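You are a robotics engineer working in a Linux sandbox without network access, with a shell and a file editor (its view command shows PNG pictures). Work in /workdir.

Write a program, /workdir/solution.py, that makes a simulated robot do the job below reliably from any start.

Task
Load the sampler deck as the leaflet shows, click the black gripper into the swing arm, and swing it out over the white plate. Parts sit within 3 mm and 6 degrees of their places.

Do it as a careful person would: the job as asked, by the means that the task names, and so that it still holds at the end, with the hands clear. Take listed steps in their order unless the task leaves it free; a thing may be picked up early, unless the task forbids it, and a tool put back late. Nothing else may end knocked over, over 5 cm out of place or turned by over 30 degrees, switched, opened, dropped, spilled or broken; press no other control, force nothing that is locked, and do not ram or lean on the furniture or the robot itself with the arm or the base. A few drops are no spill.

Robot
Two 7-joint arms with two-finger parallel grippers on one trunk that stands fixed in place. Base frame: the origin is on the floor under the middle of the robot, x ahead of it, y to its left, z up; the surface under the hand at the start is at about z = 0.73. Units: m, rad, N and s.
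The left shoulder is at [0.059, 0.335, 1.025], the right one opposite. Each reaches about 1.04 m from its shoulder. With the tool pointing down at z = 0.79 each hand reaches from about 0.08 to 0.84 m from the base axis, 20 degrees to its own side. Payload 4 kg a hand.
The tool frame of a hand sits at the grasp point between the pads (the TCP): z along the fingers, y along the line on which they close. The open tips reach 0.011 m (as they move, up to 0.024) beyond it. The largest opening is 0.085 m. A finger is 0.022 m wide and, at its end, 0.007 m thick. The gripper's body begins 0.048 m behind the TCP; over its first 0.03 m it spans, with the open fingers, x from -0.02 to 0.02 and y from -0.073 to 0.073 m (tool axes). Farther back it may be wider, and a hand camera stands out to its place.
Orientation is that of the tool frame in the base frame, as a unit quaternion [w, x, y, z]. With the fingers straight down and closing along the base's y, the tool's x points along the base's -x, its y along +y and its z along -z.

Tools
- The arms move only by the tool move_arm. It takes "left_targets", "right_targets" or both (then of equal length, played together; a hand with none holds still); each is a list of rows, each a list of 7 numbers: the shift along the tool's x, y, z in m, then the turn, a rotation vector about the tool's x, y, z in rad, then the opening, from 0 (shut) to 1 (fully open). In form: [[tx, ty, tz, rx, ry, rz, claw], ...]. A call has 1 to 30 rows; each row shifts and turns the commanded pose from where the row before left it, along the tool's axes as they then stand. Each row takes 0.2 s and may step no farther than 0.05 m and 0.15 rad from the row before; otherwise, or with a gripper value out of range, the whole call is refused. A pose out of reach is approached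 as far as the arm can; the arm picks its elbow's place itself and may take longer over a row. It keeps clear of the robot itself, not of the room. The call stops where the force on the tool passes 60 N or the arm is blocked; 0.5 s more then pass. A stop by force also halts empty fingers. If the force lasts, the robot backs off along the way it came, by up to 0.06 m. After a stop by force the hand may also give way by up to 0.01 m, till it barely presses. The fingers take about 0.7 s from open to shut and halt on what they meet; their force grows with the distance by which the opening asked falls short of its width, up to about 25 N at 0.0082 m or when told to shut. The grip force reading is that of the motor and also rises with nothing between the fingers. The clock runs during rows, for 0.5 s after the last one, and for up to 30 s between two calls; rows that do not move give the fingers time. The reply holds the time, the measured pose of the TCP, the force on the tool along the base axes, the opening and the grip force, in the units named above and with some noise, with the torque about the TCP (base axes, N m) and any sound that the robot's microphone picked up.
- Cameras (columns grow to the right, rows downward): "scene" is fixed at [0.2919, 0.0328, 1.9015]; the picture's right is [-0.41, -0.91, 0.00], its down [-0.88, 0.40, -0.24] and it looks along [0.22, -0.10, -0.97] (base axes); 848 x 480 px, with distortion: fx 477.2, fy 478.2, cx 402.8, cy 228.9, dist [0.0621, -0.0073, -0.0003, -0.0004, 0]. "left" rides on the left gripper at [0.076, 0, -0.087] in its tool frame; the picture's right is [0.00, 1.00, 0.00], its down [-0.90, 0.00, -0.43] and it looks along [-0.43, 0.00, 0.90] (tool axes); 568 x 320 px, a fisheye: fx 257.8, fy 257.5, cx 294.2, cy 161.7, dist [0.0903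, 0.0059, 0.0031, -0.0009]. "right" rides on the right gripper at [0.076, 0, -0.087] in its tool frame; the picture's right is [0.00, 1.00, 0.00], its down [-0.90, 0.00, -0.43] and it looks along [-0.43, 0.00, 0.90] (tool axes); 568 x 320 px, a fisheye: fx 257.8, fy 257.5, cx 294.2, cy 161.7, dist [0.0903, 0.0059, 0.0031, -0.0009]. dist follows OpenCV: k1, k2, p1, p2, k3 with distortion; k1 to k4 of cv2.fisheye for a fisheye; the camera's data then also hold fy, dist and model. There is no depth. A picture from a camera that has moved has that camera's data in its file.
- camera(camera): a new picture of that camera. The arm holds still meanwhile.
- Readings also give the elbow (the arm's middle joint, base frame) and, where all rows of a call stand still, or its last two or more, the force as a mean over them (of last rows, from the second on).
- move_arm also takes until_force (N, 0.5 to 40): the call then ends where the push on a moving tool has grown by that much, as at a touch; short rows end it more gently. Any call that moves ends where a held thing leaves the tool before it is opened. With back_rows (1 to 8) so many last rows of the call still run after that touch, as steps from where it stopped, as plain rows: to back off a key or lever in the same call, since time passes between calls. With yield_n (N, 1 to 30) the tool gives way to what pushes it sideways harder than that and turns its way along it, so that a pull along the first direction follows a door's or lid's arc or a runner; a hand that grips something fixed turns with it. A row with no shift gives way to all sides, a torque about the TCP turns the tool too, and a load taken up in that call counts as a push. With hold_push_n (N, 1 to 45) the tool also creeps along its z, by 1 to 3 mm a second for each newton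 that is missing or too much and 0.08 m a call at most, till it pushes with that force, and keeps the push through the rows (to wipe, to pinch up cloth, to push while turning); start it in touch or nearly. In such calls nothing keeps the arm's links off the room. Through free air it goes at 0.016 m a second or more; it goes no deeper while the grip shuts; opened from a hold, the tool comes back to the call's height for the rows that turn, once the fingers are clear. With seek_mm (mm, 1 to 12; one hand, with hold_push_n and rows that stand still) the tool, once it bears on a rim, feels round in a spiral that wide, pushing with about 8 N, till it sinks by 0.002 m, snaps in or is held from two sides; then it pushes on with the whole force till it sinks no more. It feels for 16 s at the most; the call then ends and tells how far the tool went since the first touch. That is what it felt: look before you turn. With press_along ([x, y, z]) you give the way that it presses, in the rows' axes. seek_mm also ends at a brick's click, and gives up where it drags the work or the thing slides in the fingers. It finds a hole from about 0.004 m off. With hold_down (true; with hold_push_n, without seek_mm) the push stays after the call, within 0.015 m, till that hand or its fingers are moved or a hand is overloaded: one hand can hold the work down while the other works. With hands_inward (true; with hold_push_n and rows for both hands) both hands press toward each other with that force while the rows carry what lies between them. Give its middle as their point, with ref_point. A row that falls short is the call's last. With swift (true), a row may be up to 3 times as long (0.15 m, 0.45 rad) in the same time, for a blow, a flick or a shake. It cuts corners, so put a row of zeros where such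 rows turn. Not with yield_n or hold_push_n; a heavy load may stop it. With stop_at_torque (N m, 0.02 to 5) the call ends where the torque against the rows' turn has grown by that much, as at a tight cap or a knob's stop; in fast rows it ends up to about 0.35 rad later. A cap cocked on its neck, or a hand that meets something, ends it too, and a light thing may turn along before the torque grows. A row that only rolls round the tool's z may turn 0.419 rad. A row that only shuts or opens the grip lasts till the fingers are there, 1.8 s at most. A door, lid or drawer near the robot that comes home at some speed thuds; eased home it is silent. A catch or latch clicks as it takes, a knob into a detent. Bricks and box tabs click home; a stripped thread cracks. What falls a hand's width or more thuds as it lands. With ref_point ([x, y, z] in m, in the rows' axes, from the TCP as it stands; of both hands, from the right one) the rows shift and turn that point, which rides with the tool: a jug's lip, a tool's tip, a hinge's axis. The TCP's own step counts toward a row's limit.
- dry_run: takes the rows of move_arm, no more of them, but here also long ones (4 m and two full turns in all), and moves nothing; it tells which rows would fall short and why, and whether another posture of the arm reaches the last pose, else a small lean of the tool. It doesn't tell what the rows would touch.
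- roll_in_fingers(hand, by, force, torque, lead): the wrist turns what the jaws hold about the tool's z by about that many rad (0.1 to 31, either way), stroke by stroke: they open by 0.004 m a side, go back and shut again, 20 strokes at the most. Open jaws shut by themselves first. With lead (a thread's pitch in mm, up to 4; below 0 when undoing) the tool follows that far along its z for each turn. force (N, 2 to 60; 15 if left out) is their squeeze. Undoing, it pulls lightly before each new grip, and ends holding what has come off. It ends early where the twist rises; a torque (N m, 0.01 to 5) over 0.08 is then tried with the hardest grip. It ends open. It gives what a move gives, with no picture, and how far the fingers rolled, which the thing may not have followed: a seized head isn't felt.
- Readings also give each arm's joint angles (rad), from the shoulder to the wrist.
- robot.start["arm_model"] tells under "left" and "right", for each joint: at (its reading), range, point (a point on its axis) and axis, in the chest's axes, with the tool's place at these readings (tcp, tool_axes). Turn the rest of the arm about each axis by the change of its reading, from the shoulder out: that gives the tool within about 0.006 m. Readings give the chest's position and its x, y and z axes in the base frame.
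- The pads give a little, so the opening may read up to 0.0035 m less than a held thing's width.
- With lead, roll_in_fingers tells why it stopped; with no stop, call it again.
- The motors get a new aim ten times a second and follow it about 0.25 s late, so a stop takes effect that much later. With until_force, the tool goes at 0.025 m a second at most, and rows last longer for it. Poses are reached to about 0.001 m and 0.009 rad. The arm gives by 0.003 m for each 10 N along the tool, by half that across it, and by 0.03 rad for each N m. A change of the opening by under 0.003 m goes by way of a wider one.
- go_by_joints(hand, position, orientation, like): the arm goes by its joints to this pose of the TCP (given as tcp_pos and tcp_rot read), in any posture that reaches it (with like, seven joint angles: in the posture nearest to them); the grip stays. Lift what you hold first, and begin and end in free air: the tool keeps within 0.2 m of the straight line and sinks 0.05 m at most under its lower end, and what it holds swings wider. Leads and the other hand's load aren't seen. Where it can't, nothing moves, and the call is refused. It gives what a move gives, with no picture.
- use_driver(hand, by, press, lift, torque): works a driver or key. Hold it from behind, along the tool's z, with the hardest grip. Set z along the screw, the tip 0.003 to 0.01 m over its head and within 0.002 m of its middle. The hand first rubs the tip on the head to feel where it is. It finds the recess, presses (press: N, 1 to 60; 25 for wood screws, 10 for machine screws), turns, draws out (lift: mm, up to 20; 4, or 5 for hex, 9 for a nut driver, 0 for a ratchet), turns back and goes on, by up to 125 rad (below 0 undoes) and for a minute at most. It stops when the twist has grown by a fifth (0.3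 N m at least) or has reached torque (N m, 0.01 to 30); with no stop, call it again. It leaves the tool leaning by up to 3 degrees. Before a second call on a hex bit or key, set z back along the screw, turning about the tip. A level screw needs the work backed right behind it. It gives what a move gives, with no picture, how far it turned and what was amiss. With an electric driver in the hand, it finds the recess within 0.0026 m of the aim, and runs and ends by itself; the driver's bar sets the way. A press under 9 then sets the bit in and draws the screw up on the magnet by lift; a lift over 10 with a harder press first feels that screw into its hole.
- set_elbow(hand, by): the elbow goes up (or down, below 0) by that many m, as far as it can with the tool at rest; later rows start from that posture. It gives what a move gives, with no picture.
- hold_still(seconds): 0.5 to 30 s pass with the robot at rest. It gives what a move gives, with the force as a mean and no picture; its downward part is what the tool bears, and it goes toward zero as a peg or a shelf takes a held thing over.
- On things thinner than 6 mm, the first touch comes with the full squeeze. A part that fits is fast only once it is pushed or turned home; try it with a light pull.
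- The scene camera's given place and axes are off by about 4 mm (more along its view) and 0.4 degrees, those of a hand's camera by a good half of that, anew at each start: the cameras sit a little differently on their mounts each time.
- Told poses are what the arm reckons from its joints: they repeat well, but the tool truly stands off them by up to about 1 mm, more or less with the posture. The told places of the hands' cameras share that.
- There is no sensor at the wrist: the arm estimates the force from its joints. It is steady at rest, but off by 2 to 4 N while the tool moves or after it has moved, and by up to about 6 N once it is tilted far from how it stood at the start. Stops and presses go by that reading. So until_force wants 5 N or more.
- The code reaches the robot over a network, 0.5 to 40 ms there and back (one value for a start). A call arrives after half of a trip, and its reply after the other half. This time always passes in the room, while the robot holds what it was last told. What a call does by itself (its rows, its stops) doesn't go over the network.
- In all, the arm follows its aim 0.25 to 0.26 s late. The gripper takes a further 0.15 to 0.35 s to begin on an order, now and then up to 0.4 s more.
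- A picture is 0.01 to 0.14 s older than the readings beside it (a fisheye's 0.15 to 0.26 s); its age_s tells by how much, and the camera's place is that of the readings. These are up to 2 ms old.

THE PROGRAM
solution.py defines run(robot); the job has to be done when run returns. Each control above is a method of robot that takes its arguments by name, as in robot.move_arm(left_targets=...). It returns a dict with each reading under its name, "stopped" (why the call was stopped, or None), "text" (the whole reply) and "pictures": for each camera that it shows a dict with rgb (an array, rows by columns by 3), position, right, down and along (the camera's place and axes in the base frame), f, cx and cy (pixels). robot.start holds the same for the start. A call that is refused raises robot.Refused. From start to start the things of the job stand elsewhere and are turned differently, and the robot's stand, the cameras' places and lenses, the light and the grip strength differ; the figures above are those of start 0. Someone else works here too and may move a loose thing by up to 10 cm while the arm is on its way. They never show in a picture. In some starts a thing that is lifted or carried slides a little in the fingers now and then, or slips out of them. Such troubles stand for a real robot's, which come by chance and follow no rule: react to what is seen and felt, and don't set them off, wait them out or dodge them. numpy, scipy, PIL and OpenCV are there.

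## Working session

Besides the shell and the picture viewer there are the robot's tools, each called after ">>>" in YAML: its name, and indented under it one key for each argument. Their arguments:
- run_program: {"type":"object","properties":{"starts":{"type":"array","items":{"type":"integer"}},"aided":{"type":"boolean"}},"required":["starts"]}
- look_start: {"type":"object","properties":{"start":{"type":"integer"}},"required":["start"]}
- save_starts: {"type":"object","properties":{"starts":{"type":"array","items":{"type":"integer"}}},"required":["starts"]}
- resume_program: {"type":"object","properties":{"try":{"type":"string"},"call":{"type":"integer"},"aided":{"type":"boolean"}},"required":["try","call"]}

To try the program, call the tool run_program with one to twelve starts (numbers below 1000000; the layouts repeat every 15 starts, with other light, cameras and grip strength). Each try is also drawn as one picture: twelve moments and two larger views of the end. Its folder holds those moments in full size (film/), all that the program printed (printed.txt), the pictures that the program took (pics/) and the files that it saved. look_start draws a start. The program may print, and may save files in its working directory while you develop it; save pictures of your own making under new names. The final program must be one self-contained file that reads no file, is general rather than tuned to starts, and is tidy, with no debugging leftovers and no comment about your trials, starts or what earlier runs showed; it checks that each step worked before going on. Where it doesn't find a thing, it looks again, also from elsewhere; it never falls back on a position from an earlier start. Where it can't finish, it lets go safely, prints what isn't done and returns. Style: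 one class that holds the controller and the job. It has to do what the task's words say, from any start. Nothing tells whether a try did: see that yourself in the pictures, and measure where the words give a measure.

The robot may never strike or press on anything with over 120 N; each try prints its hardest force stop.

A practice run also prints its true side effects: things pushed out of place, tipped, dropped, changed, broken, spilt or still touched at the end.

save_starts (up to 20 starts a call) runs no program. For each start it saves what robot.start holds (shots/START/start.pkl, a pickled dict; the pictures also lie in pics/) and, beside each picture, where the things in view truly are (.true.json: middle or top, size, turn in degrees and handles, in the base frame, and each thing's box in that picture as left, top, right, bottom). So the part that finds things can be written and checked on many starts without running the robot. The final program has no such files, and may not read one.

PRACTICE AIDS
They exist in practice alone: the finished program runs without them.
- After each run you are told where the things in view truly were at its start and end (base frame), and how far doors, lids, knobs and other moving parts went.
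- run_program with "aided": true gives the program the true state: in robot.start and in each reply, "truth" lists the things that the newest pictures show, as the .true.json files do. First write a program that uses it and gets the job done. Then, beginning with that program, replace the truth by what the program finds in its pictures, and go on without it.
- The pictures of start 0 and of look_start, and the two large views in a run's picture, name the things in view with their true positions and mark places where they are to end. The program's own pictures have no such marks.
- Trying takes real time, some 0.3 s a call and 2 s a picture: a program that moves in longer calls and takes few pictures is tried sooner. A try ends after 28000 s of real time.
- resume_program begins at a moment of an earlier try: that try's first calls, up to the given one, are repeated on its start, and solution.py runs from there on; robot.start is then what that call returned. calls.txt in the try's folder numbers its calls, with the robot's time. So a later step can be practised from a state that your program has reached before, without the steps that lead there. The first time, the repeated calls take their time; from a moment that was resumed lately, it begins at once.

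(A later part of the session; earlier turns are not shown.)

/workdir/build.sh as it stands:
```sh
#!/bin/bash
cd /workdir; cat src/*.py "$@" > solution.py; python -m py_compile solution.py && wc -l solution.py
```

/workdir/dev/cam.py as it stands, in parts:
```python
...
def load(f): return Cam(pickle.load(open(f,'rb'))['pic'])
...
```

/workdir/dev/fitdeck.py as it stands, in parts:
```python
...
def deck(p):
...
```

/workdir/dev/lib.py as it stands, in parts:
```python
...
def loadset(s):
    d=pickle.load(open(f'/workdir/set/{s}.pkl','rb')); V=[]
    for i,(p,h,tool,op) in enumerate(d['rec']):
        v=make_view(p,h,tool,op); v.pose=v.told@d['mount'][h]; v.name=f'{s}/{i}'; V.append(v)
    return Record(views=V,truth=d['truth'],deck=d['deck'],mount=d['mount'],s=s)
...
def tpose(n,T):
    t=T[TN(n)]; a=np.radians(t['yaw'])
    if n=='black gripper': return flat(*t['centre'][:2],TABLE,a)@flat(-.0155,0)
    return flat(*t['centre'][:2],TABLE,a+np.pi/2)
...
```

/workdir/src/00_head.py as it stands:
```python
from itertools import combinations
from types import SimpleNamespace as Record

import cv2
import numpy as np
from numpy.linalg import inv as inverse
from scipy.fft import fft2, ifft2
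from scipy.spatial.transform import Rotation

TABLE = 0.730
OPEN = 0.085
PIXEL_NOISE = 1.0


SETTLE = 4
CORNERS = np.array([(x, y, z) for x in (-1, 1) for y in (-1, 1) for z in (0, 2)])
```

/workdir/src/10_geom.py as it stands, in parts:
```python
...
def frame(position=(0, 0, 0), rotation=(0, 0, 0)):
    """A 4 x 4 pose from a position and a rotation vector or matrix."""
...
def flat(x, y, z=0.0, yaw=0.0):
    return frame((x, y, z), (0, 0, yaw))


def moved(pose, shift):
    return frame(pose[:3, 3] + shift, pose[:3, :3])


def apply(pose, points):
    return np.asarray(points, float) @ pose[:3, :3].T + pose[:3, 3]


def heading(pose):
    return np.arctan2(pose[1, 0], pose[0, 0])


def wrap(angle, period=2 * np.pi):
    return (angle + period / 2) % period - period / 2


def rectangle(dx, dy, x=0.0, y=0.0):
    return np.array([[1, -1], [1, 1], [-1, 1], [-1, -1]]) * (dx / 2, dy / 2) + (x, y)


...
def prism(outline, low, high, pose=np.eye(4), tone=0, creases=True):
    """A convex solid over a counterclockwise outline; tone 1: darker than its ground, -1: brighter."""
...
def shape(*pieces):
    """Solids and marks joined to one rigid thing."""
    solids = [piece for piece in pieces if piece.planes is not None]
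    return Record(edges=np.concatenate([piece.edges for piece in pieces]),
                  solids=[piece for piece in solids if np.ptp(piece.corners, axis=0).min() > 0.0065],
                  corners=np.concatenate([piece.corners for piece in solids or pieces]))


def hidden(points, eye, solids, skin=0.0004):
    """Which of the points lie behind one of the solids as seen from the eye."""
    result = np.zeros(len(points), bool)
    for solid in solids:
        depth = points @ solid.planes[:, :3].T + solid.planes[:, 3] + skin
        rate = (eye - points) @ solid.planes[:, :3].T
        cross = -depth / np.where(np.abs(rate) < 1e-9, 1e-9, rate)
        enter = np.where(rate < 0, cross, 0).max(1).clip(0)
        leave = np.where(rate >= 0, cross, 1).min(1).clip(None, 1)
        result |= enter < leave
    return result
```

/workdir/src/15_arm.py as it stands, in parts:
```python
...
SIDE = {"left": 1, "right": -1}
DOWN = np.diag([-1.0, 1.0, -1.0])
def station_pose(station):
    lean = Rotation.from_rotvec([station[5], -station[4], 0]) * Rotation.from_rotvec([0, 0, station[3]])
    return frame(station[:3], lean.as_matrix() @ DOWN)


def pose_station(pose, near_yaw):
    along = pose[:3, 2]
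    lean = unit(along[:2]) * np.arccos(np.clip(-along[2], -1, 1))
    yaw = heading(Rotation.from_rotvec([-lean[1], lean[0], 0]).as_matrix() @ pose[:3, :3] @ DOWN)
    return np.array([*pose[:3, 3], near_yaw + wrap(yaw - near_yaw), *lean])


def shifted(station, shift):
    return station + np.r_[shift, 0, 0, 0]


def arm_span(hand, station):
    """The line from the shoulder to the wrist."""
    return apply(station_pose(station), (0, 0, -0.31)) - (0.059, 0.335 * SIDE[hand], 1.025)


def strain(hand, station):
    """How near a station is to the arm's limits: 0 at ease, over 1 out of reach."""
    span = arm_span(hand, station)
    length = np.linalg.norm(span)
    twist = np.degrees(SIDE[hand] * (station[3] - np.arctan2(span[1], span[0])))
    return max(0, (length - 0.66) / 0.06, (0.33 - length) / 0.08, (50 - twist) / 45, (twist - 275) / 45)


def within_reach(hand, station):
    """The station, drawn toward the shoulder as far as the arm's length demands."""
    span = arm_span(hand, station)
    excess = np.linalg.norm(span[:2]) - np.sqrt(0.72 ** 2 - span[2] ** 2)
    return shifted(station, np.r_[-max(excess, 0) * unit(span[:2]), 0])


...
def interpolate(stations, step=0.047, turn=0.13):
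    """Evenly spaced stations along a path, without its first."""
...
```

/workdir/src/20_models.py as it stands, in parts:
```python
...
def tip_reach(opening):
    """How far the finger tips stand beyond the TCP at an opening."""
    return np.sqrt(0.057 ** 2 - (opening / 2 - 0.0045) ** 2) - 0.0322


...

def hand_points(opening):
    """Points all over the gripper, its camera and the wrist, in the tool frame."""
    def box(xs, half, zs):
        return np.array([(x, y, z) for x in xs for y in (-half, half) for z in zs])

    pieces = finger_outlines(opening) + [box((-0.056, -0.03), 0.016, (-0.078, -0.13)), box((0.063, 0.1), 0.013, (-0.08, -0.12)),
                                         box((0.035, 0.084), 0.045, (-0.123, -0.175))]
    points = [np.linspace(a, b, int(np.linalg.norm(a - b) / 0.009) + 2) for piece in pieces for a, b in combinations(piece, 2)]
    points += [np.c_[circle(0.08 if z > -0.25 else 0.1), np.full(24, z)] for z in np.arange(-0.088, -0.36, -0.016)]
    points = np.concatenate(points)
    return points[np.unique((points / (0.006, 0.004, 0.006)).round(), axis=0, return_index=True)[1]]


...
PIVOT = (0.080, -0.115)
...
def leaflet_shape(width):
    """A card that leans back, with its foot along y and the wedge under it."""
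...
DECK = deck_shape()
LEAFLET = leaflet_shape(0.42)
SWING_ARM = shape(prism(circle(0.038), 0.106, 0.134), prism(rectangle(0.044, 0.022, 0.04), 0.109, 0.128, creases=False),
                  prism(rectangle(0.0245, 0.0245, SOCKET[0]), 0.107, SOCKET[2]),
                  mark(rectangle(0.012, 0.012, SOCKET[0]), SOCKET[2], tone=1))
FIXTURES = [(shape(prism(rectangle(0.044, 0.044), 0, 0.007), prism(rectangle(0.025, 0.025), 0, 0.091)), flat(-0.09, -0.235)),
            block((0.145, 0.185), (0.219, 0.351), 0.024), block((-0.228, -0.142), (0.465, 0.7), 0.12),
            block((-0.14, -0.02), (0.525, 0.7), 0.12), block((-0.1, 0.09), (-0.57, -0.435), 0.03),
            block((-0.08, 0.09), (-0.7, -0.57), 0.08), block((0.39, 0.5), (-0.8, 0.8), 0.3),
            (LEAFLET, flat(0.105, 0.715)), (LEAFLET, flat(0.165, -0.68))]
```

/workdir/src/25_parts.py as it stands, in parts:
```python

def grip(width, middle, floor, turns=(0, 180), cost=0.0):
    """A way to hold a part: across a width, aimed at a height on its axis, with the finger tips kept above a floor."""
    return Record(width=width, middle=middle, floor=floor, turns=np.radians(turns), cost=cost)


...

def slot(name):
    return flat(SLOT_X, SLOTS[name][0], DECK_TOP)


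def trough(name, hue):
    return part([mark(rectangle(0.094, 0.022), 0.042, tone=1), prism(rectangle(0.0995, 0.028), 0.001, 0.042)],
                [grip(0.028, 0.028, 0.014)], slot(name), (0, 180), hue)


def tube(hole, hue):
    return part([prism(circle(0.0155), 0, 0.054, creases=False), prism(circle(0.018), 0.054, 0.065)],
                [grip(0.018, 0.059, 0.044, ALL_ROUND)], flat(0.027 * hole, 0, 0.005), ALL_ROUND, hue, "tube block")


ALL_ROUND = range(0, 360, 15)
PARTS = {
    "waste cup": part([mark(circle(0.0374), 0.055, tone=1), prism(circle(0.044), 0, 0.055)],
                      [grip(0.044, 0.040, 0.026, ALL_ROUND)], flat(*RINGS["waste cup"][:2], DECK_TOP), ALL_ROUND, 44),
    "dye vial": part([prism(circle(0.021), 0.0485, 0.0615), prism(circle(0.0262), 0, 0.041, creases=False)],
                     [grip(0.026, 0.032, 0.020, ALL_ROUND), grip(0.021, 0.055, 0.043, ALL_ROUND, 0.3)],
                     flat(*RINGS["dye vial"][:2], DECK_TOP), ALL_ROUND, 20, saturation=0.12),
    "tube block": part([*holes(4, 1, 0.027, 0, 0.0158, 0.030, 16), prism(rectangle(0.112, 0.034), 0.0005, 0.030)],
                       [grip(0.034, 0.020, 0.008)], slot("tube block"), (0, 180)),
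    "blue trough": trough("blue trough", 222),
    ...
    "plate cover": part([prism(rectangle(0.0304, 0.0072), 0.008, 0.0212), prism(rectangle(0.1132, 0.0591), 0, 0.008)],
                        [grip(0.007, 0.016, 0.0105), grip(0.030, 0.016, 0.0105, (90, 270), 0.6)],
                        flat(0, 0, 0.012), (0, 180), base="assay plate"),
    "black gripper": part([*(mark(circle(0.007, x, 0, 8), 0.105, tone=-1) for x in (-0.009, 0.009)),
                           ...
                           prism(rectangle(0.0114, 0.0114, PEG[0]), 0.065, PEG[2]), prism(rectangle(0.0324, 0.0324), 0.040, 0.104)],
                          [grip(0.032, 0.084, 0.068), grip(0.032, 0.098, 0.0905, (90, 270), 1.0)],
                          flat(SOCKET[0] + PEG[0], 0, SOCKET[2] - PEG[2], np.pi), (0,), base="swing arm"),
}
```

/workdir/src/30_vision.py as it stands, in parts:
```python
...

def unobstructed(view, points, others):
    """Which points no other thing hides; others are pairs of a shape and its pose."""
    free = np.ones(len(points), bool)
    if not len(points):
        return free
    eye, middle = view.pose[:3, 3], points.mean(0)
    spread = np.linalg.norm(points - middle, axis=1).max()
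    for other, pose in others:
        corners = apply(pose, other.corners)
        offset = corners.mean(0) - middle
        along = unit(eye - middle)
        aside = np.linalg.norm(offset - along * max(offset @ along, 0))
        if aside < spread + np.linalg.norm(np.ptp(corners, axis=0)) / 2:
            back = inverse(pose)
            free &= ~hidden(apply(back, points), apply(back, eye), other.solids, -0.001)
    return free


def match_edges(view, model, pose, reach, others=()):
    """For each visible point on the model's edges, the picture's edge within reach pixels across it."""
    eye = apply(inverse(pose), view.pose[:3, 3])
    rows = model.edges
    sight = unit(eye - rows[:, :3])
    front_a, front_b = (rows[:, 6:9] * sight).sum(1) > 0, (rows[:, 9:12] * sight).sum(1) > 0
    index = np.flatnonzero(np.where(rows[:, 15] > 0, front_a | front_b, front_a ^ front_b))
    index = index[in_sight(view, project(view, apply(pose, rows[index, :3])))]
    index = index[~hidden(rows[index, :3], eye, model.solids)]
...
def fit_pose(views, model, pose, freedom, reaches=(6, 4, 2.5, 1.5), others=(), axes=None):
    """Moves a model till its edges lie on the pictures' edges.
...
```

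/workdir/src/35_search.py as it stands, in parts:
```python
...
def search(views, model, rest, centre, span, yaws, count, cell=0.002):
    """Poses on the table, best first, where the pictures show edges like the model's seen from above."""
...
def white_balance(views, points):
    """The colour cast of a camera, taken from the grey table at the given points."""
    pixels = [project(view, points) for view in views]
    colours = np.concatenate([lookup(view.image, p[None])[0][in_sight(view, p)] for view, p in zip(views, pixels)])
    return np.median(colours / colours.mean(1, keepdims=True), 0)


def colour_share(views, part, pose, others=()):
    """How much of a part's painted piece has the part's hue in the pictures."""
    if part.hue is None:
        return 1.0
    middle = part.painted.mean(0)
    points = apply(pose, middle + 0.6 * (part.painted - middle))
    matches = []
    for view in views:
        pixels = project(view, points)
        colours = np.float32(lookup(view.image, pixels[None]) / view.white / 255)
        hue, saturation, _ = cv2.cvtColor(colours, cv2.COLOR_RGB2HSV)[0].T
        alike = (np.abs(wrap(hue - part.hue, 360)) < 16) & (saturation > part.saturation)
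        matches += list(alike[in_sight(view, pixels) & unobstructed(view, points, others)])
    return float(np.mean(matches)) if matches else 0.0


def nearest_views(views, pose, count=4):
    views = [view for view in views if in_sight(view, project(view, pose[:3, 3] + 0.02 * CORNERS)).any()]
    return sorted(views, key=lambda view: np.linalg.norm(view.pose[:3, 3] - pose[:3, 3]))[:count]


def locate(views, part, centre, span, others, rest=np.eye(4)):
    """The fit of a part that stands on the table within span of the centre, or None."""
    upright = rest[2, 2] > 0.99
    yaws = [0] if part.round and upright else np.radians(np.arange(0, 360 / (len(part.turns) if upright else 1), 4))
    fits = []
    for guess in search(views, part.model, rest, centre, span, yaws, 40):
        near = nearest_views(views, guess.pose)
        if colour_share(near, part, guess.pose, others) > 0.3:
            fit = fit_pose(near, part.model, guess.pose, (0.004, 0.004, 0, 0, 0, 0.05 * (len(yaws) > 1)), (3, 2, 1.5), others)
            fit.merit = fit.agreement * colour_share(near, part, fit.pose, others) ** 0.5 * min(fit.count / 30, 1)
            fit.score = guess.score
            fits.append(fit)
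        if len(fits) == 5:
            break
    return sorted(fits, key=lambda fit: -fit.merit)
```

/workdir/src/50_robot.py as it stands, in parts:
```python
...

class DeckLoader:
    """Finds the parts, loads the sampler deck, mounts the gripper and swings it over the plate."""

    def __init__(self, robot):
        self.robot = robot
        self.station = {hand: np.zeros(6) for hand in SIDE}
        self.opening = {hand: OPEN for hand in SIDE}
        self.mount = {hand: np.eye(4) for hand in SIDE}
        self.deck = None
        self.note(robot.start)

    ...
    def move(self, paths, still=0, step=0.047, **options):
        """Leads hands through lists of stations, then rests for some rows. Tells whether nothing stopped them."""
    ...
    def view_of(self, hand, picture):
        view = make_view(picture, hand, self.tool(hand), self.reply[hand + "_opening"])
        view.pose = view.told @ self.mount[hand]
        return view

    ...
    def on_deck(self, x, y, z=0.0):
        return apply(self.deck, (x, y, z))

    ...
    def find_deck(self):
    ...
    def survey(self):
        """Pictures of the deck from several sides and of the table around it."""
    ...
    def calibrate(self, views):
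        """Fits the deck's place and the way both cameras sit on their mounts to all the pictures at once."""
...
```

```bash
cd /workdir; python - <<'E'
import re
s=open('src/10_geom.py').read()
s=s.replace('''def hidden(points, eye''','''def placed_solids(model, pose):
    back = inverse(pose)
    return [Record(planes=solid.planes @ back, corners=apply(pose, solid.corners)) for solid in model.solids]


def scene(things):
    """Pairs of a shape and its pose, joined to one shape in the base frame."""
    edges = [np.c_[apply(pose, model.edges[:, :3]), (model.edges[:, 3:12].reshape(-1, 3) @ pose[:3, :3].T).reshape(-1, 9),
                   apply(pose, model.edges[:, 12:15]), model.edges[:, 15:]] for model, pose in things]
    return Record(edges=np.concatenate(edges), solids=[solid for thing in things for solid in placed_solids(*thing)])


def gaps(points, solids, limit):
    """For each solid that comes within the limit of the points, how near it comes (below 0: they meet)."""
    low, high = points.min(0), points.max(0)
    result = []
    for solid in solids:
        begin, end = solid.corners.min(0) - limit, solid.corners.max(0) + limit
        if (begin < high).all() and (end > low).all():
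            near = points[((points > begin) & (points < end)).all(1)]
            if len(near):
                result.append((near @ solid.planes[:, :3].T + solid.planes[:, 3]).max(1).min())
    return np.array([*result, limit]).clip(None, limit)


def hidden(points, eye''')
open('src/10_geom.py','w').write(s)

s=open('src/30_vision.py').read()
a=s.index('def unobstructed'); b=s.index('def match_edges')
s=s[:a]+'''def unobstructed(view, points, solids):
    """Which of the points none of the solids hides."""
    eye = view.pose[:3, 3]
    low, high = np.r_[points, [eye]].min(0), np.r_[points, [eye]].max(0)
    between = [solid for solid in solids if (solid.corners.min(0) < high).all() and (solid.corners.max(0) > low).all()]
    return ~hidden(points, eye, between, -0.001)


'''+s[b:]
open('src/30_vision.py','w').write(s)

s=open('src/35_search.py').read()
a=s.index('def locate')
s=s[:a]+'''def judged(views, part, fit, others):
    """Adds the merit of a part's fit: how well its edges and its colour agree, and how much of it shows."""
    fit.merit = fit.agreement * colour_share(views, part, fit.pose, others) ** 0.5 * min(fit.count / 25, 1)
    return fit


def best_of(fits):
    return max(fits, key=lambda fit: fit.merit, default=Record(merit=0.0))


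def locate(views, part, centre, span, others, rest=np.eye(4)):
    """The best fit of a part that rests on the table within span of the centre, clear of the other solids."""
    upright = rest[2, 2] > 0.99
    yaws = [0] if part.round and upright else np.radians(np.arange(0, 360 / (len(part.turns) if upright else 1), 4))
    fits = []
    for guess in search(views, part.model, rest, centre, span, yaws, 40):
        near = nearest_views(views, guess.pose)
        if gaps(apply(guess.pose, part.core), others, 0.001).min() > 0 and colour_share(near, part, guess.pose, others) > 0.3:
            fit = fit_pose(near, part.model, guess.pose, (0.004, 0.004, 0, 0, 0, 0.05 * (len(yaws) > 1)), (3, 2, 1.5), others)
            fits.append(judged(near, part, fit, others))
        if len(fits) == 5:
            break
    return best_of(fits)
'''
open('src/35_search.py','w').write(s)

s=open('src/20_models.py').read()
s=s.replace('def hand_points(opening):','@lru_cache\ndef hand_points(opening):')
s=s.replace("LEAFLET = leaflet_shape(0.42)","LEAFLET = leaflet_shape(0.42)\nTABLE_TOP = prism(rectangle(3, 3), TABLE - 0.1, TABLE)")
open('src/20_models.py','w').write(s)
s=open('src/00_head.py').read()
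open('src/00_head.py','w').write('from functools import lru_cache\n'+s)

s=open('src/25_parts.py').read()
a=s.index('def grip'); b=s.index('def slot')
s=s[:a]+'''def grip(width, middle, floor, turn=0, cost=0.0):
    """A way to hold a part: across a width, aimed at a height on its axis, with the finger tips kept above a floor."""
    return Record(width=width, middle=middle, floor=floor, turn=np.radians(turn), cost=cost)


def part(pieces, grips, place, turns=(0, 180), hue=None, saturation=0.25, base="deck", depth=0.007):
    """A loose thing of the job.

    Its place is given in the frame of its base, where it sinks by depth into what guides it. It looks the same
    at each of the turns about its axis. Hue and least saturation are those of its last piece.
    """
    model = shape(*pieces)
    body = pieces[-1].corners
    return Record(model=model, grips=grips, place=place, turns=np.radians(turns), round=len(turns) > 2, hue=hue,
                  saturation=saturation, base=base, depth=depth, core=body.mean(0) + 0.6 * (body - body.mean(0)),
                  points=np.r_[model.corners, model.edges[::3, :3]])


'''+s[b:]
s=s.replace("slot(name), (0, 180), hue)","slot(name), hue=hue)").replace("0.044, ALL_ROUND)]","0.044)]").replace('ALL_ROUND, hue, "tube block")','ALL_ROUND, hue, base="tube block", depth=0.025)')
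s=s.replace("0.026, ALL_ROUND)]","0.026)]").replace("0.020, ALL_ROUND), grip(0.021, 0.055, 0.043, ALL_ROUND, 0.3)]","0.020), grip(0.021, 0.055, 0.043, cost=0.3)]").replace("saturation=0.12","0.12")
s=s.replace('"), (0, 180)),','")),')
s=s.replace("[grip(0.007, 0.016, 0.0105), grip(0.030, 0.016, 0.0105, (90, 270), 0.6)]","[grip(0.007, 0.017, 0.0115), grip(0.030, 0.017, 0.0115, 90, 1.0)]").replace('flat(0, 0, 0.012), (0, 180), base','flat(0, 0, 0.012), base')
s=s.replace("[grip(0.032, 0.084, 0.068), grip(0.032, 0.098, 0.0905, (90, 270), 1.0)]","[grip(0.032, 0.084, 0.068), grip(0.032, 0.084, 0.068, 180, 1.5),\n                           grip(0.032, 0.098, 0.091, 90, 1.0), grip(0.032, 0.098, 0.091, 270, 1.0)]").replace('base="swing arm")','base="swing arm", depth=0.016)')
open('src/25_parts.py','w').write(s)
s=open('src/35_search.py').read()
s=s.replace('''    middle = part.painted.mean(0)
    points = apply(pose, middle + 0.6 * (part.painted - middle))
''','''    points = apply(pose, part.core)
''')
open('src/35_search.py','w').write(s)
E
cat > src/40_plan.py <<'E'


# ---------------------------------------------------------------- planning

def hold_pose(grip, lean):
    """The tool's pose in a part's frame; a lean above 0 raises the camera's side."""
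    turn = Rotation.from_euler("ZY", (grip.turn, lean)).as_matrix() @ DOWN
    to_tips = (grip.middle - grip.floor - 0.012 * abs(np.sin(lean))) / np.cos(lean)
    return frame((0, 0, grip.middle) + turn[:, 2] * (to_tips - tip_reach(grip.width)), turn)


def hand_station(hand, pose):
    """The station of a tool pose, with the yaw in the middle of this wrist's range."""
    station = pose_station(pose, 0)
    span = arm_span(hand, station)
    return pose_station(pose, SIDE[hand] * np.radians(163) + np.arctan2(span[1], span[0]))


def backed(pose, distance=STANDOFF):
    return pose @ frame((0, 0, -distance))


def crowding(poses, opening, solids):
    """A cost for how near the hand comes to things at some poses; endless if it touches."""
    points = hand_points(round(opening, 3))
    nearest = gaps(np.concatenate([apply(pose, points) for pose in poses]), solids, 0.018)
    return np.inf if nearest.min() < 0.0015 else (((0.018 - nearest) / 0.014) ** 3).sum()


def reach_cost(hand, poses):
    worst = max(strain(hand, hand_station(hand, pose)) for pose in poses)
    return np.inf if worst > 1 else worst ** 2


def best_end(part, poses, hold, width, solids):
    """For each hand, the best way to take or leave a part at one of the poses: its cost, pose, turn and opening."""
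    best = {hand: Record(cost=np.inf) for hand in SIDE}
    for pose in poses:
        room = solids + placed_solids(part.model, pose)
        for turn in part.turns:
            tool = pose @ flat(0, 0, 0, turn) @ hold
            raised = moved(tool, (0, 0, part.depth + HOVER))
            costs = {hand: reach_cost(hand, [tool, raised, backed(tool)]) for hand in SIDE}
            if not any(costs[hand] < best[hand].cost for hand in SIDE):
                continue
            sweep = [tool, backed(tool, STANDOFF / 2), backed(tool), raised]
            tight, opening = min((crowding(sweep, width + spare, room), width + spare) for spare in (0.016, 0.009))
            for hand in SIDE:
                if costs[hand] + tight < best[hand].cost:
                    best[hand] = Record(cost=costs[hand] + tight, pose=pose, turn=flat(0, 0, 0, turn), opening=opening)
    return best


def transfers(part, start, goals, solids):
    """The ways for one hand to bring a part from its pose to one of the goals, best first."""
    plans = []
    for lean in np.radians(LEANS):
        if plans and min(plan.cost for plan in plans) + 0.3 < min(plan.cost - plan.extra for plan in plans) + 2 * lean ** 2:
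            break
        for grip in part.grips:
            hold = hold_pose(grip, lean)
            takes = best_end(part, [start], hold, grip.width, solids)
            if min(take.cost for take in takes.values()) == np.inf:
                continue
            leaves = best_end(part, goals, hold, grip.width, solids)
            extra = grip.cost + 2 * lean ** 2 + 0.3 * max(-lean, 0)
            plans += [Record(hand=hand, grip=grip, hold=hold, take=takes[hand], leave=leaves[hand], extra=extra,
                             cost=takes[hand].cost + leaves[hand].cost + extra)
                      for hand in SIDE if takes[hand].cost + leaves[hand].cost < np.inf]
    return sorted(plans, key=lambda plan: plan.cost)


def route(hand, start, goal, points, solids):
    """Stations that lead from start to goal, as low as is safe for the given points of the tool and its load."""
    known = {}

    def clearance(a, b):
        key = a.tobytes() + b.tobytes()
        if key not in known:
            stations = [a, *interpolate([a, b], 0.012, 0.09)]
            reachable = max(strain(hand, station) for station in stations) <= max(1.1, strain(hand, start))
            swept = np.concatenate([apply(station_pose(station), points) for station in stations])
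            known[key] = gaps(swept, solids, CLEARANCE).min() if reachable else -1
        return known[key]

    def way_out(station, aside, level):
        stations = [station] if aside is None else [station, within_reach(hand, shifted(station, (*aside, 0.008)))]
        return stations + [within_reach(hand, shifted(stations[-1], (0, 0, max(level - stations[-1][2], 0))))]

    def slack(out, back):
        """By how much the path keeps more distance than it should; its ends may be as near as they have to be."""
        least = np.inf
        for end in (out, back):
            for a, b in zip(end, end[1:]):
                least = min(least, clearance(a, b) - clearance(end[0], end[0]) + 0.002)
        return least if least < best_slack else min(least, clearance(out[-1], back[-1]) - CLEARANCE + 0.002)

    asides = [(size * np.cos(angle), size * np.sin(angle)) for size in (0.035, 0.08) for angle in np.arange(8) * np.pi / 4]
    asides += [(-0.14, 0), (-0.22, 0)]
    pairs = [(None, None), *((a, None) for a in asides), *((None, a) for a in asides), ((-0.08, 0),) * 2, ((-0.2, 0),) * 2]
    options = sorted(((rise + sum(np.hypot(*aside) + 0.05 for aside in pair if aside), rise, pair)
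                      for rise in np.arange(0, 0.22, 0.025) for pair in pairs), key=lambda option: option[0])
    best, best_slack = None, -np.inf
    for _, rise, pair in options:
        out, back = (way_out(end, aside, min(start[2], goal[2]) + rise) for end, aside in zip((start, goal), pair))
        margin = slack(out, back)
        if margin > best_slack:
            best, best_slack = out[1:] + back[::-1], margin
        if margin >= 0:
            break
    return best, best_slack
E
cat >> src/00_head.py <<'E'
STANDOFF = 0.07
HOVER = 0.012
CLEARANCE = 0.018
LEANS = (0, 10, -10, 20, -20, 30, -30, 38, -38, 46)
E
cd dev; cat > t8.py <<'E'
from lib import *
for s in map(int,sys.argv[1:]):
    d=loadset(s); P={n:tpose(n,d.truth) for n in PARTS}; T=d.truth['deck leaflet']
    P['deck']=d.deck; P['swing arm']=d.deck@flat(*PIVOT,0,-np.pi/2)
    fixed=[(m,d.deck@p) for m,p in FIXTURES]+[(LEAFLET,flat(*T['centre'][:2],TABLE,np.radians(T['yaw']+90))@flat(-.0965,0)),(DECK,d.deck),(SWING_ARM,P['swing arm'])]
    out=f'{s}:'; t=time.time(); tr=0
    for n,p in PARTS.items():
        solids=scene(fixed+[(PARTS[k].model,P[k]) for k in PARTS if k!=n]).solids+[TABLE_TOP]
        goal=P[p.base]@p.place
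        plans=transfers(p,P[n],[goal],solids)
        out+=f" {n[:3]}{n.split()[1][:2]} "
        if plans:
            q=plans[0]; lean=np.degrees(np.arccos(-q.hold[2,2]))*np.sign(q.hold[2,0])
            t1=time.time(); a=hand_station(q.hand,moved(P[n]@q.take.turn@q.hold,(0,0,.03))); b=hand_station(q.hand,moved(goal@q.leave.turn@q.hold,(0,0,p.depth+HOVER)))
            path,sl=route(q.hand,a,b,np.r_[hand_points(q.grip.width)[::3],apply(inverse(q.hold),p.points)],solids); tr+=time.time()-t1
            out+=f"{q.hand[0]}{[i for i,g in enumerate(p.grips) if g is q.grip][0]}{lean:+.0f} {q.cost:.1f}"+(f' v{len(path)}' if len(path)>3 else '')+(f' S{sl*1000:.0f}' if sl<0 else '')
        else: out+='NONE'
        P[n]=goal
    print(out,'%.0fs %.0fs'%(time.time()-t,tr),flush=True)
E
(python t8.py 0 1 2 3 4 5 6 7 > /tmp/o1 & python t8.py 8 9 10 11 12 13 14 > /tmp/o2; wait); cat /tmp/o1 /tmp/o2
```

```text
0: wascu r0+30 2.1 dyevi r0+10 1.1 tubbl l0+0 1.0 blutr l0-10 2.2 oratr l0+10 2.2 tipra l0+0 1.6 purtu l0+10 1.2 gretu l0+0 1.2 yeltu l0+20 1.9 redtu l0+30 2.0 asspl r0+10 2.4 placo r1-10 3.9 blagr r0-20 2.3 8s 3s
1: wascu r0+20 1.0 dyevi l0+10 1.1 tubbl l0+20 3.6 blutr l0+0 2.0 oratr l0+0 2.2 tipra l0+0 1.6 purtu l0+10 1.2 gretu r0+10 1.6 yeltu l0+30 2.4 redtu l0+10 1.4 asspl r0+0 2.8 placo r0+10 3.5 blagr r0+0 1.0 8s 1s
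2: wascu r0+20 1.9 dyevi r0+20 1.3 v4 tubbl l0+0 1.0 blutr l0+20 4.6 oratr r0+0 2.2 tipra l0+0 1.6 purtu l0+0 1.2 gretu l0+20 1.6 yeltu l0+0 1.2 redtu l0+0 1.2 asspl r0+0 2.5 placo r0+10 3.6 blagr r0+0 1.0 10s 3s
3: wascu r0+20 1.1 dyevi r0+10 1.1 tubbl l0+10 1.5 blutr r0+0 2.0 oratr l0-10 2.7 tipra l0+0 1.6 purtu l0+10 1.2 gretu l0+0 1.2 yeltu l0+46 4.3 redtu l0+0 1.2 asspl r0+0 2.8 placo r0+20 3.8 blagr r0+0 1.1 9s 4s
4: wascu r0+20 1.1 dyevi r0+10 1.3 tubbl l0+0 1.0 blutr l0+30 4.8 oratr l0+0 2.2 tipra l0+0 1.6 purtu l0+30 2.3 gretu l0+0 1.2 yeltu l0+10 1.4 redtu l0+0 1.2 asspl r0+10 2.4 placo r0+10 3.5 v4 blagr r0-10 1.2 v4 7s 1s
5: wascu r0+30 1.5 v4 dyevi r0+20 1.5 tubbl l0+0 1.0 blutr l0+0 2.0 oratr l0+0 2.2 tipra l0+0 1.7 purtu l0+20 1.5 gretu l0+10 1.4 yeltu l0+0 1.3 redtu l0+20 1.6 asspl r0+20 3.3 placo r0+0 3.6 blagr r0+0 1.1 10s 4s
6: wascu r0+20 1.1 dyevi r0+10 1.3 tubbl l0+0 1.0 blutr l0+0 2.0 oratr l0+10 2.2 tipra l0+0 1.6 purtu l0+0 1.2 gretu l0+30 2.0 yeltu l0+0 1.2 redtu l0+0 1.3 asspl r0+10 2.7 v4 placo r1+10 3.7 v4 blagr r0-20 2.2 9s 2s
7: wascu r0+20 1.0 dyevi r0+10 1.1 tubbl l0+10 2.2 blutr l0+0 2.2 oratr l0+0 2.2 tipra l0+0 1.6 purtu l0+0 1.2 gretu l0+0 1.2 yeltu l0+0 1.2 redtu l0+10 1.4 asspl l0-10 2.3 placo r0+20 3.8 v4 blagr r0+20 1.3 v4 10s 2s
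8: wascu r0+20 3.3 dyevi r0+10 1.1 tubbl l0+0 1.0 blutr r0+0 2.0 oratr l0+0 2.2 tipra l0+10 3.5 purtu l0+0 1.2 gretu l0+30 1.9 yeltu r0+10 1.4 redtu r0+0 1.2 asspl r0+10 2.4 placo r1+10 3.7 v4 blagr r1+0 2.5 v4 9s 3s
9: wascu r0+30 1.4 dyevi l0+10 1.1 tubbl l0+0 1.0 blutr l0+0 2.0 oratr l0+20 2.4 tipra l0+0 1.6 purtu l0+0 1.2 gretu l0+20 2.3 yeltu l0+0 1.2 redtu l0+10 1.4 asspl r0+0 2.3 placo r1-20 4.0 v4 blagr r0+0 1.0 10s 4s
10: wascu r0+20 1.0 v4 dyevi r0+10 1.1 tubbl l0+10 1.3 blutr l0-20 6.6 oratr r0+10 2.3 tipra l0+10 1.7 purtu l0+20 1.5 gretu l0+20 1.6 yeltu l0+46 2.8 redtu r0+0 1.2 asspl r0+10 2.4 v4 placo r1+30 4.7 blagr r2+10 3.5 7s 2s
11: wascu r0+10 0.9 dyevi r0+20 2.2 tubbl l0+0 1.0 blutr r0+0 2.0 oratr l0+10 2.2 tipra l0+0 1.6 purtu r0+10 1.3 gretu l0+20 1.6 yeltu r0+10 1.4 redtu l0+20 1.7 asspl r0+10 2.4 placo r0+10 3.6 blagr r0+0 1.0 v4 7s 2s
12: wascu r0+10 0.8 dyevi r0+0 1.9 tubbl r0+0 1.0 blutr l0+10 2.3 oratr l0+20 2.4 tipra l0+0 1.6 purtu l0+10 1.2 gretu r0+0 1.2 yeltu l0+10 1.4 redtu l0+0 1.2 asspl r0+10 2.8 placo r0+20 4.2 v4 blagr r0+0 1.0 v4 8s 1s
13: wascu r0+20 1.0 dyevi r0+10 1.1 tubbl l0+0 1.0 blutr l0+0 2.0 oratr l0+0 2.6 tipra l0+0 1.6 purtu l0+20 2.0 gretu l0+0 1.2 yeltu l0+0 1.2 redtu l0+0 1.2 asspl r0+0 2.7 v4 S-3 placo r0+10 3.5 v4 S-1 blagr r0-20 2.2 11s 3s
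14: wascu r0+10 0.8 dyevi r1+0 2.5 v4 tubbl r0+0 1.1 blutr l0+10 2.0 oratr l0-20 2.7 tipra l0+0 1.6 purtu r0+0 1.2 gretu l0+0 1.4 yeltu l0+0 1.2 redtu l0+0 1.2 asspl r0+10 2.4 placo r1+10 3.7 v4 blagr r0+0 1.0 10s 2s
```

```bash
cd /workdir; python - <<'E'
s=open('src/40_plan.py').read()
a=s.index('        if plans and min(plan.cost'); b=s.index('        for grip in part.grips:')
s=s[:a]+s[b:]
s=s.replace(''', extra=extra,
                             cost=''',''',
                             cost=''')
open('src/40_plan.py','w').write(s)
s=open('src/50_robot.py').read()
s=s.replace('''class DeckLoader:''','''class Setback(Exception):
    """An attempt went wrong and has to be made anew."""


class DeckLoader:''')
s=s.replace('''        self.deck = None
''','''        self.white = {hand: np.ones(3) for hand in SIDE}
        self.poses = {}
        self.seated = []
''')
s=s.replace('self.deck','self.poses["deck"]')
s=s.replace('''        view.pose = view.told @ self.mount[hand]
        return view''','''        view.pose, view.white = view.told @ self.mount[hand], self.white[hand]
        return view''')
open('src/50_robot.py','w').write(s)
E
cat > src/55_job.py <<'E'
        table = self.on_deck_points([(x, y, 0) for x in np.arange(-0.3, 0.13, 0.02) for y in np.arange(-0.42, 0.45, 0.02)
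                                     if abs(x) > 0.12 or abs(y) > 0.19])
        for hand in SIDE:
            self.white[hand] = white_balance([view for view in views if view.hand == hand], table)
        for view in views:
            view.white = self.white[view.hand]

    def on_deck_points(self, points):
        return apply(self.poses["deck"], points)

    def things(self, *without):
        """Shape and pose of everything known, except the named things."""
        models = {"deck": DECK, "leaflet": LEAFLET, "swing arm": SWING_ARM, **{name: part.model for name, part in PARTS.items()}}
        return ([(model, self.poses["deck"] @ pose) for model, pose in FIXTURES]
                + [(models[name], pose) for name, pose in self.poses.items() if name not in without])

    def solids(self, *without):
        return [solid for thing in self.things(*without) for solid in placed_solids(*thing)]

    def find_leaflet(self, views):
        foot = search(views, LEAFLET, np.eye(4), self.on_deck(0.18, -0.05)[:2], (0.07, 0.12),
                      np.radians(np.arange(-12, 13, 1.5)), 1, 0.003)
        if foot:
            near = nearest_views(views, foot[0].pose, 8)
            fits = [fit_pose(near, LEAFLET, foot[0].pose @ flat(0, y), (0.005, 0.02, 0, 0, 0, 0.02), (9, 5, 2.5, 1.5))
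                    for y in np.arange(-0.135, 0.14, 0.015)]
            self.poses["leaflet"] = max(fits, key=lambda fit: fit.agreement).pose

    def find_swing_arm(self, views):
        pivot = self.poses["deck"] @ flat(*PIVOT, 0, -np.pi / 2)
        near = nearest_views(views, pivot, 6)
        fits = [fit_pose(near, SWING_ARM, pivot @ flat(0, 0, 0, -angle), (0, 0, 0, 0, 0, 0.1), others=self.solids("swing arm"))
                for angle in np.radians(np.arange(0, 91, 6))]
        self.poses["swing arm"] = max(fits, key=lambda fit: fit.agreement).pose

    def find_all(self):
        self.find_deck()
        views = self.survey()
        self.calibrate(views)
        self.find_leaflet(views)
        self.find_swing_arm(views)
        for name in SEARCH_ORDER:
            fit = locate(views, PARTS[name], self.on_deck(0.02, 0.02)[:2], (0.38, 0.52), self.solids(name))
            if fit.merit > FOUND:
                self.poses[name] = fit.pose

    def register(self, view, others):
        """Corrects a view by the deck and what is seated on it; returns the correction."""
        fixed = scene([(DECK, self.poses["deck"]), (SWING_ARM, self.poses["swing arm"])]
                      + [(PARTS[name].model, self.poses[name]) for name in self.seated])
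        fit = fit_pose([view], fixed, np.eye(4), (0.001,) * 3 + (0.004,) * 3, (4, 2.5, 1.5), others, axes=view.tool)
        correction = inverse(fit.pose)
        view.pose, view.tool = correction @ view.pose, correction @ view.tool
        return correction

    # ------------------------------------------------------------ handling

    def travel(self, hand, goal, load=None, without=(), still=SETTLE):
        """Leads the hand round all known things to a station; load: points of what it holds, in the tool frame."""
        points = hand_points(round(self.opening[hand] if load is None else self.reply[hand + "_opening"], 3))[::2]
        points = points if load is None else np.r_[points, load]
        path, _ = route(hand, self.station[hand], goal, points, self.solids(*without) + [TABLE_TOP])
        if not self.move({hand: path}, still):
            raise Setback("the way was stopped")

    def park(self, hand):
        station = np.array([0.33, 0.5 * SIDE[hand], 1.03, np.pi * SIDE[hand], 0, 0])
        if np.linalg.norm((self.station[hand] - station)[:3]) > 0.05:
            self.travel(hand, station, still=0)

    def station_for(self, hand, pose):
        return pose_station(pose, self.station[hand][3])

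    def set_fingers(self, hand, opening, rows=4):
        self.opening[hand] = opening
        self.move({hand: []}, still=rows)

    def goal(self, name):
        return self.poses[PARTS[name].base] @ PARTS[name].place

    def take(self, name, plan):
        """Goes to the part, looks at it once more from close by and grips it."""
        part, hand = PARTS[name], plan.hand
        self.park(OTHER[hand])
        self.opening[hand] = plan.take.opening
        self.travel(hand, hand_station(hand, backed(self.poses[name] @ plan.take.turn @ plan.hold)))
        view = self.look(hand)
        others = self.solids(name)
        fit = judged([view], part, fit_pose([view], part.model, self.poses[name], (0.003, 0.003, 0, 0, 0, 0.03 * (not part.round)),
                                            others=others), others)
        self.log("take", name, fit, self.poses[name])
        if fit.merit < FOUND:
            raise Setback("it is not where it was")
        self.poses[name] = fit.pose
        tool = fit.pose @ plan.take.turn @ plan.hold
        if not self.move({hand: [self.station_for(hand, backed(tool, 0.055)), self.station_for(hand, tool)]}, step=0.005, until_force=9):
            raise Setback("the fingers met something")
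        self.set_fingers(hand, 0, 6)
        self.log("grip", name)
        if abs(self.reply[hand + "_opening"] - plan.grip.width + 0.001) > 0.004:
            raise Setback("the grip has the wrong width")

    def held(self, view, part, hold, grip):
        """How the part sits in the fingers, as the tool's pose in its frame."""
        pose = view.tool @ inverse(hold)
        axes = frame(apply(pose, (0, 0, grip.middle)), view.tool[:3, :3])
        fits = []
        for x, z, pitch in ((0, 0, 0), (0.006, 0, 0), (-0.006, 0, 0), (0, 0.005, 0), (0, 0.011, 0), (0, 0, 0.15), (0, 0, -0.15)):
            start = axes @ frame((x, 0, z), (0, pitch, 0)) @ inverse(axes) @ pose
            fit = fit_pose([view], part.model, start, (0.003, 0.001, 0.002, 0.008, 0.04, 0.008), (8, 5, 3, 1.5), axes=axes)
            fit.merit = fit.agreement + 0.03 * (not fits)
            fits.append(fit)
        best = best_of(fits)
        self.log("held", None, best, pose, axes)
        if best.merit < 0.25:
            raise Setback("it is not seen in the fingers")
        return inverse(best.pose) @ view.tool

    def carry(self, name, plan):
        """Brings the gripped part over its place and lines it up there; returns the tool's pose for seating it."""
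        part, hand, hold = PARTS[name], plan.hand, plan.hold
        up = (0, 0, part.depth + HOVER)
        if not self.move({hand: [shifted(self.station[hand], (0, 0, 0.007 + HOVER))]}, step=0.012):
            raise Setback("lifting was stopped")
        tool = self.goal(name) @ plan.leave.turn @ hold
        self.travel(hand, hand_station(hand, moved(tool, up)), apply(inverse(hold), part.points), [name])
        for _ in range(3):
            view = self.look(hand)
            hold = self.held(view, part, hold, plan.grip)
            others = placed_solids(part.model, view.tool @ inverse(hold))
            correction = self.register(view, others)
            turn = plan.leave.turn
            if part.round:
                turn = flat(0, 0, 0, heading(inverse(self.goal(name)) @ view.tool @ inverse(hold)))
            tool = inverse(correction) @ self.goal(name) @ turn @ hold
            change = self.station_for(hand, moved(tool, up)) - self.station[hand]
            self.log("align", name, change, correction, view)
            if np.linalg.norm(change[:3]) < 0.004 and np.linalg.norm(change[3:]) < 0.03:
                break
            self.move({hand: [self.station[hand] + change]}, still=SETTLE, step=0.01)
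        return tool

    def seat(self, name, plan, tool):
        """Lowers the part till it bears on its place."""
        part, hand = PARTS[name], plan.hand
        station = self.station_for(hand, tool)
        self.move({hand: [shifted(station, (0, 0, part.depth + 0.004))]}, still=2, step=0.01)
        self.move({hand: [shifted(station, (0, 0, -0.0015))]}, step=0.002, until_force=8)
        self.log("seat", name, self.station[hand] - station)
        if part.base == "swing arm":
            self.move({hand: [shifted(station, (0, 0, -0.006))]}, step=0.001, until_force=25)
            self.log("seat", name, self.station[hand] - station)

    def let_go(self, hand, opening):
        self.set_fingers(hand, opening, 5)
        self.move({hand: [self.station_for(hand, backed(self.tool(hand)))]}, still=SETTLE, step=0.02)

    def inspect(self, name, view, turn):
        """Looks where the part has come to rest; tells whether that is its place."""
        part, goal = PARTS[name], self.goal(name) @ turn
        self.register(view, placed_solids(part.model, goal))
        others = self.solids(name, "deck")
        fit = fit_pose([view], part.model, goal, (0.002, 0.002, 0.002, 0.02, 0.02, 0.02 * (not part.round)), (5, 3, 1.5), others)
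        self.log("inspect", name, fit, goal)
        fit = fit_pose([view], part.model, goal, (0.001, 0.001, 0, 0, 0, 0.02 * (not part.round)), (3, 1.5), others)
        self.log("inspect", name, fit, goal)
        self.poses[name] = fit.pose
        return True

    def install(self, name):
        plan = transfers(PARTS[name], self.poses[name], [self.goal(name)], self.solids(name) + [TABLE_TOP])[0]
        self.log("plan", name, plan)
        self.take(name, plan)
        tool = self.carry(name, plan)
        self.seat(name, plan, tool)
        self.let_go(plan.hand, plan.leave.opening)
        if self.inspect(name, self.look(plan.hand), plan.leave.turn):
            self.seated.append(name)

    def swing(self):
        arm = self.poses["swing arm"]
        angle = wrap(heading(self.poses["deck"]) + np.pi - heading(arm))
        solids = self.solids("swing arm", "black gripper")
        options = []
        for grip in (BEAM_GRIPS):
            for lean in np.radians(LEANS):
                hold = flat(0.042, 0) @ hold_pose(grip, lean)
                poses = [arm @ flat(0, 0, 0, a) @ hold for a in np.linspace(0, angle - 0.02, 13)]
                ends = [backed(poses[0]), backed(poses[-1])]
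                cost = (crowding(poses[::2] + ends, 0.04, solids) + 2 * lean ** 2
                        + crowding([poses[0], ends[0]], 0.04, scene([(SWING_ARM, arm), (PARTS["black gripper"].model, self.poses["black gripper"])]).solids))
                options += [(cost + reach_cost(hand, poses + ends), hand, poses) for hand in SIDE]
        cost, hand, poses = min(options, key=lambda option: option[0])
        self.log("note", "swing", cost, hand)
        self.park(OTHER[hand])
        self.opening[hand] = 0.04
        self.travel(hand, hand_station(hand, backed(poses[0])))
        back = inverse(self.register(self.look(hand), []))
        stations = [hand_station(hand, back @ pose) for pose in poses]
        self.move({hand: stations[:1]}, step=0.005, until_force=9)
        self.set_fingers(hand, 0, 6)
        self.log("grip", "swing")
        for i in range(1, 13, 3):
            self.move({hand: stations[i:i + 3]}, until_force=20)
            self.log("grip", "swing")
        self.let_go(hand, 0.04)
        self.look(hand)

    def run(self):
        self.find_all()
        for name in PARTS:
            self.install(name)
        self.swing()
        for hand in SIDE:
            self.park(hand)

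    def log(self, *a):
        pass


def run(robot):
    DeckLoader(robot).run()
E
cat >> src/25_parts.py <<'E'
BEAM_GRIPS = [grip(0.022, 0.119, 0.108), grip(0.022, 0.119, 0.108, 180)]
SEARCH_ORDER = ("waste cup", "blue trough", "orange trough", "tip rack", "assay plate", "black gripper", "tube block",
                "purple tube", "green tube", "yellow tube", "red tube", "dye vial", "plate cover")
E
echo 'FOUND = 0.3' >> src/00_head.py
sed -i 's/^DOWN = /OTHER = {"left": "right", "right": "left"}\nDOWN = /' src/15_arm.py
cat > dev/hooks.py <<'E'


import pickle, time, traceback
def _mm(x): return np.round(np.asarray(x)*1000,1).tolist()
def _diff(a,b,axes=None):
    R=np.eye(3) if axes is None else axes[:3,:3]; o=b[:3,3] if axes is None else axes[:3,3]; d=a@inverse(b)
    return f"{_mm(R.T@(apply(d,o)-o))} {np.round(np.degrees(R.T@Rotation.from_matrix(d[:3,:3]).as_rotvec()),1).tolist()}"
class Dev(DeckLoader):
    def __init__(s,robot):
        s.f=open('log.txt','w'); s.n=0; s.hand='left'; s.truth={}; s.calls=0
        class R:
            start=robot.start; Refused=robot.Refused
            def __getattr__(_,k):
                def call(**kw):
                    r=getattr(robot,k)(**kw); s.calls+=1
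                    s.truth.update({t['name']:t for t in r.get('truth') or []})
                    odd=[x for x in r['text'].split('\n') if any(w in x.lower() for w in('sound','click','thud','reach','stopp','sank','heard','left the'))]
                    if odd and k!='dry_run': s.say('   ',k,odd)
                    return r
                return call
        super().__init__(R())
    def say(s,*a): print(f"[{s.calls} {s.reply['time_s']:.0f}s]",*a,file=s.f,flush=True)
    def look(s,hand):
        v=super().look(hand); s.n+=1; s.hand=hand
        pickle.dump(dict(view={k:x for k,x in vars(v).items() if k!='image'},poses=s.poses,seated=s.seated,truth=s.truth),open(f'v{s.n:03}.pkl','wb')); return v
    def log(s,kind,name,*a):
        h=s.hand; r=s.reply; F=f"F{r[h+'_wrist_force']} op{r[h+'_opening']} g{r[h+'_grip_force']}"
        if kind=='plan': p=a[0]; s.say('=====',name,p.hand,'w',p.grip.width,'turn',round(np.degrees(p.grip.turn)),'lean %.0f cost %.1f'%(np.degrees(np.arccos(-p.hold[2,2]))*np.sign(p.hold[:2,0]@[0,0]+p.hold[2,0]),p.cost),_mm([p.take.opening,p.leave.opening]))
        elif kind in('take','held','inspect'): s.say(kind,f'v{s.n}',_diff(a[0].pose,*a[1:]),'agr %.2f n%d'%(a[0].agreement,a[0].count))
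        elif kind=='grip': s.say(kind,F)
        elif kind=='align': s.say(kind,_mm(a[0]),'reg',_diff(a[1]@a[2].tool,a[2].tool))
        elif kind=='seat': s.say(kind,_mm(a[0]),F)
        else: s.say(kind,name,*a)
def run(robot):
    d=Dev(robot)
    try: d.run()
    except Exception: print(traceback.format_exc()[-700:]); d.say(traceback.format_exc())
E
./build.sh dev/hooks.py
```

```text
1107 solution.py
```

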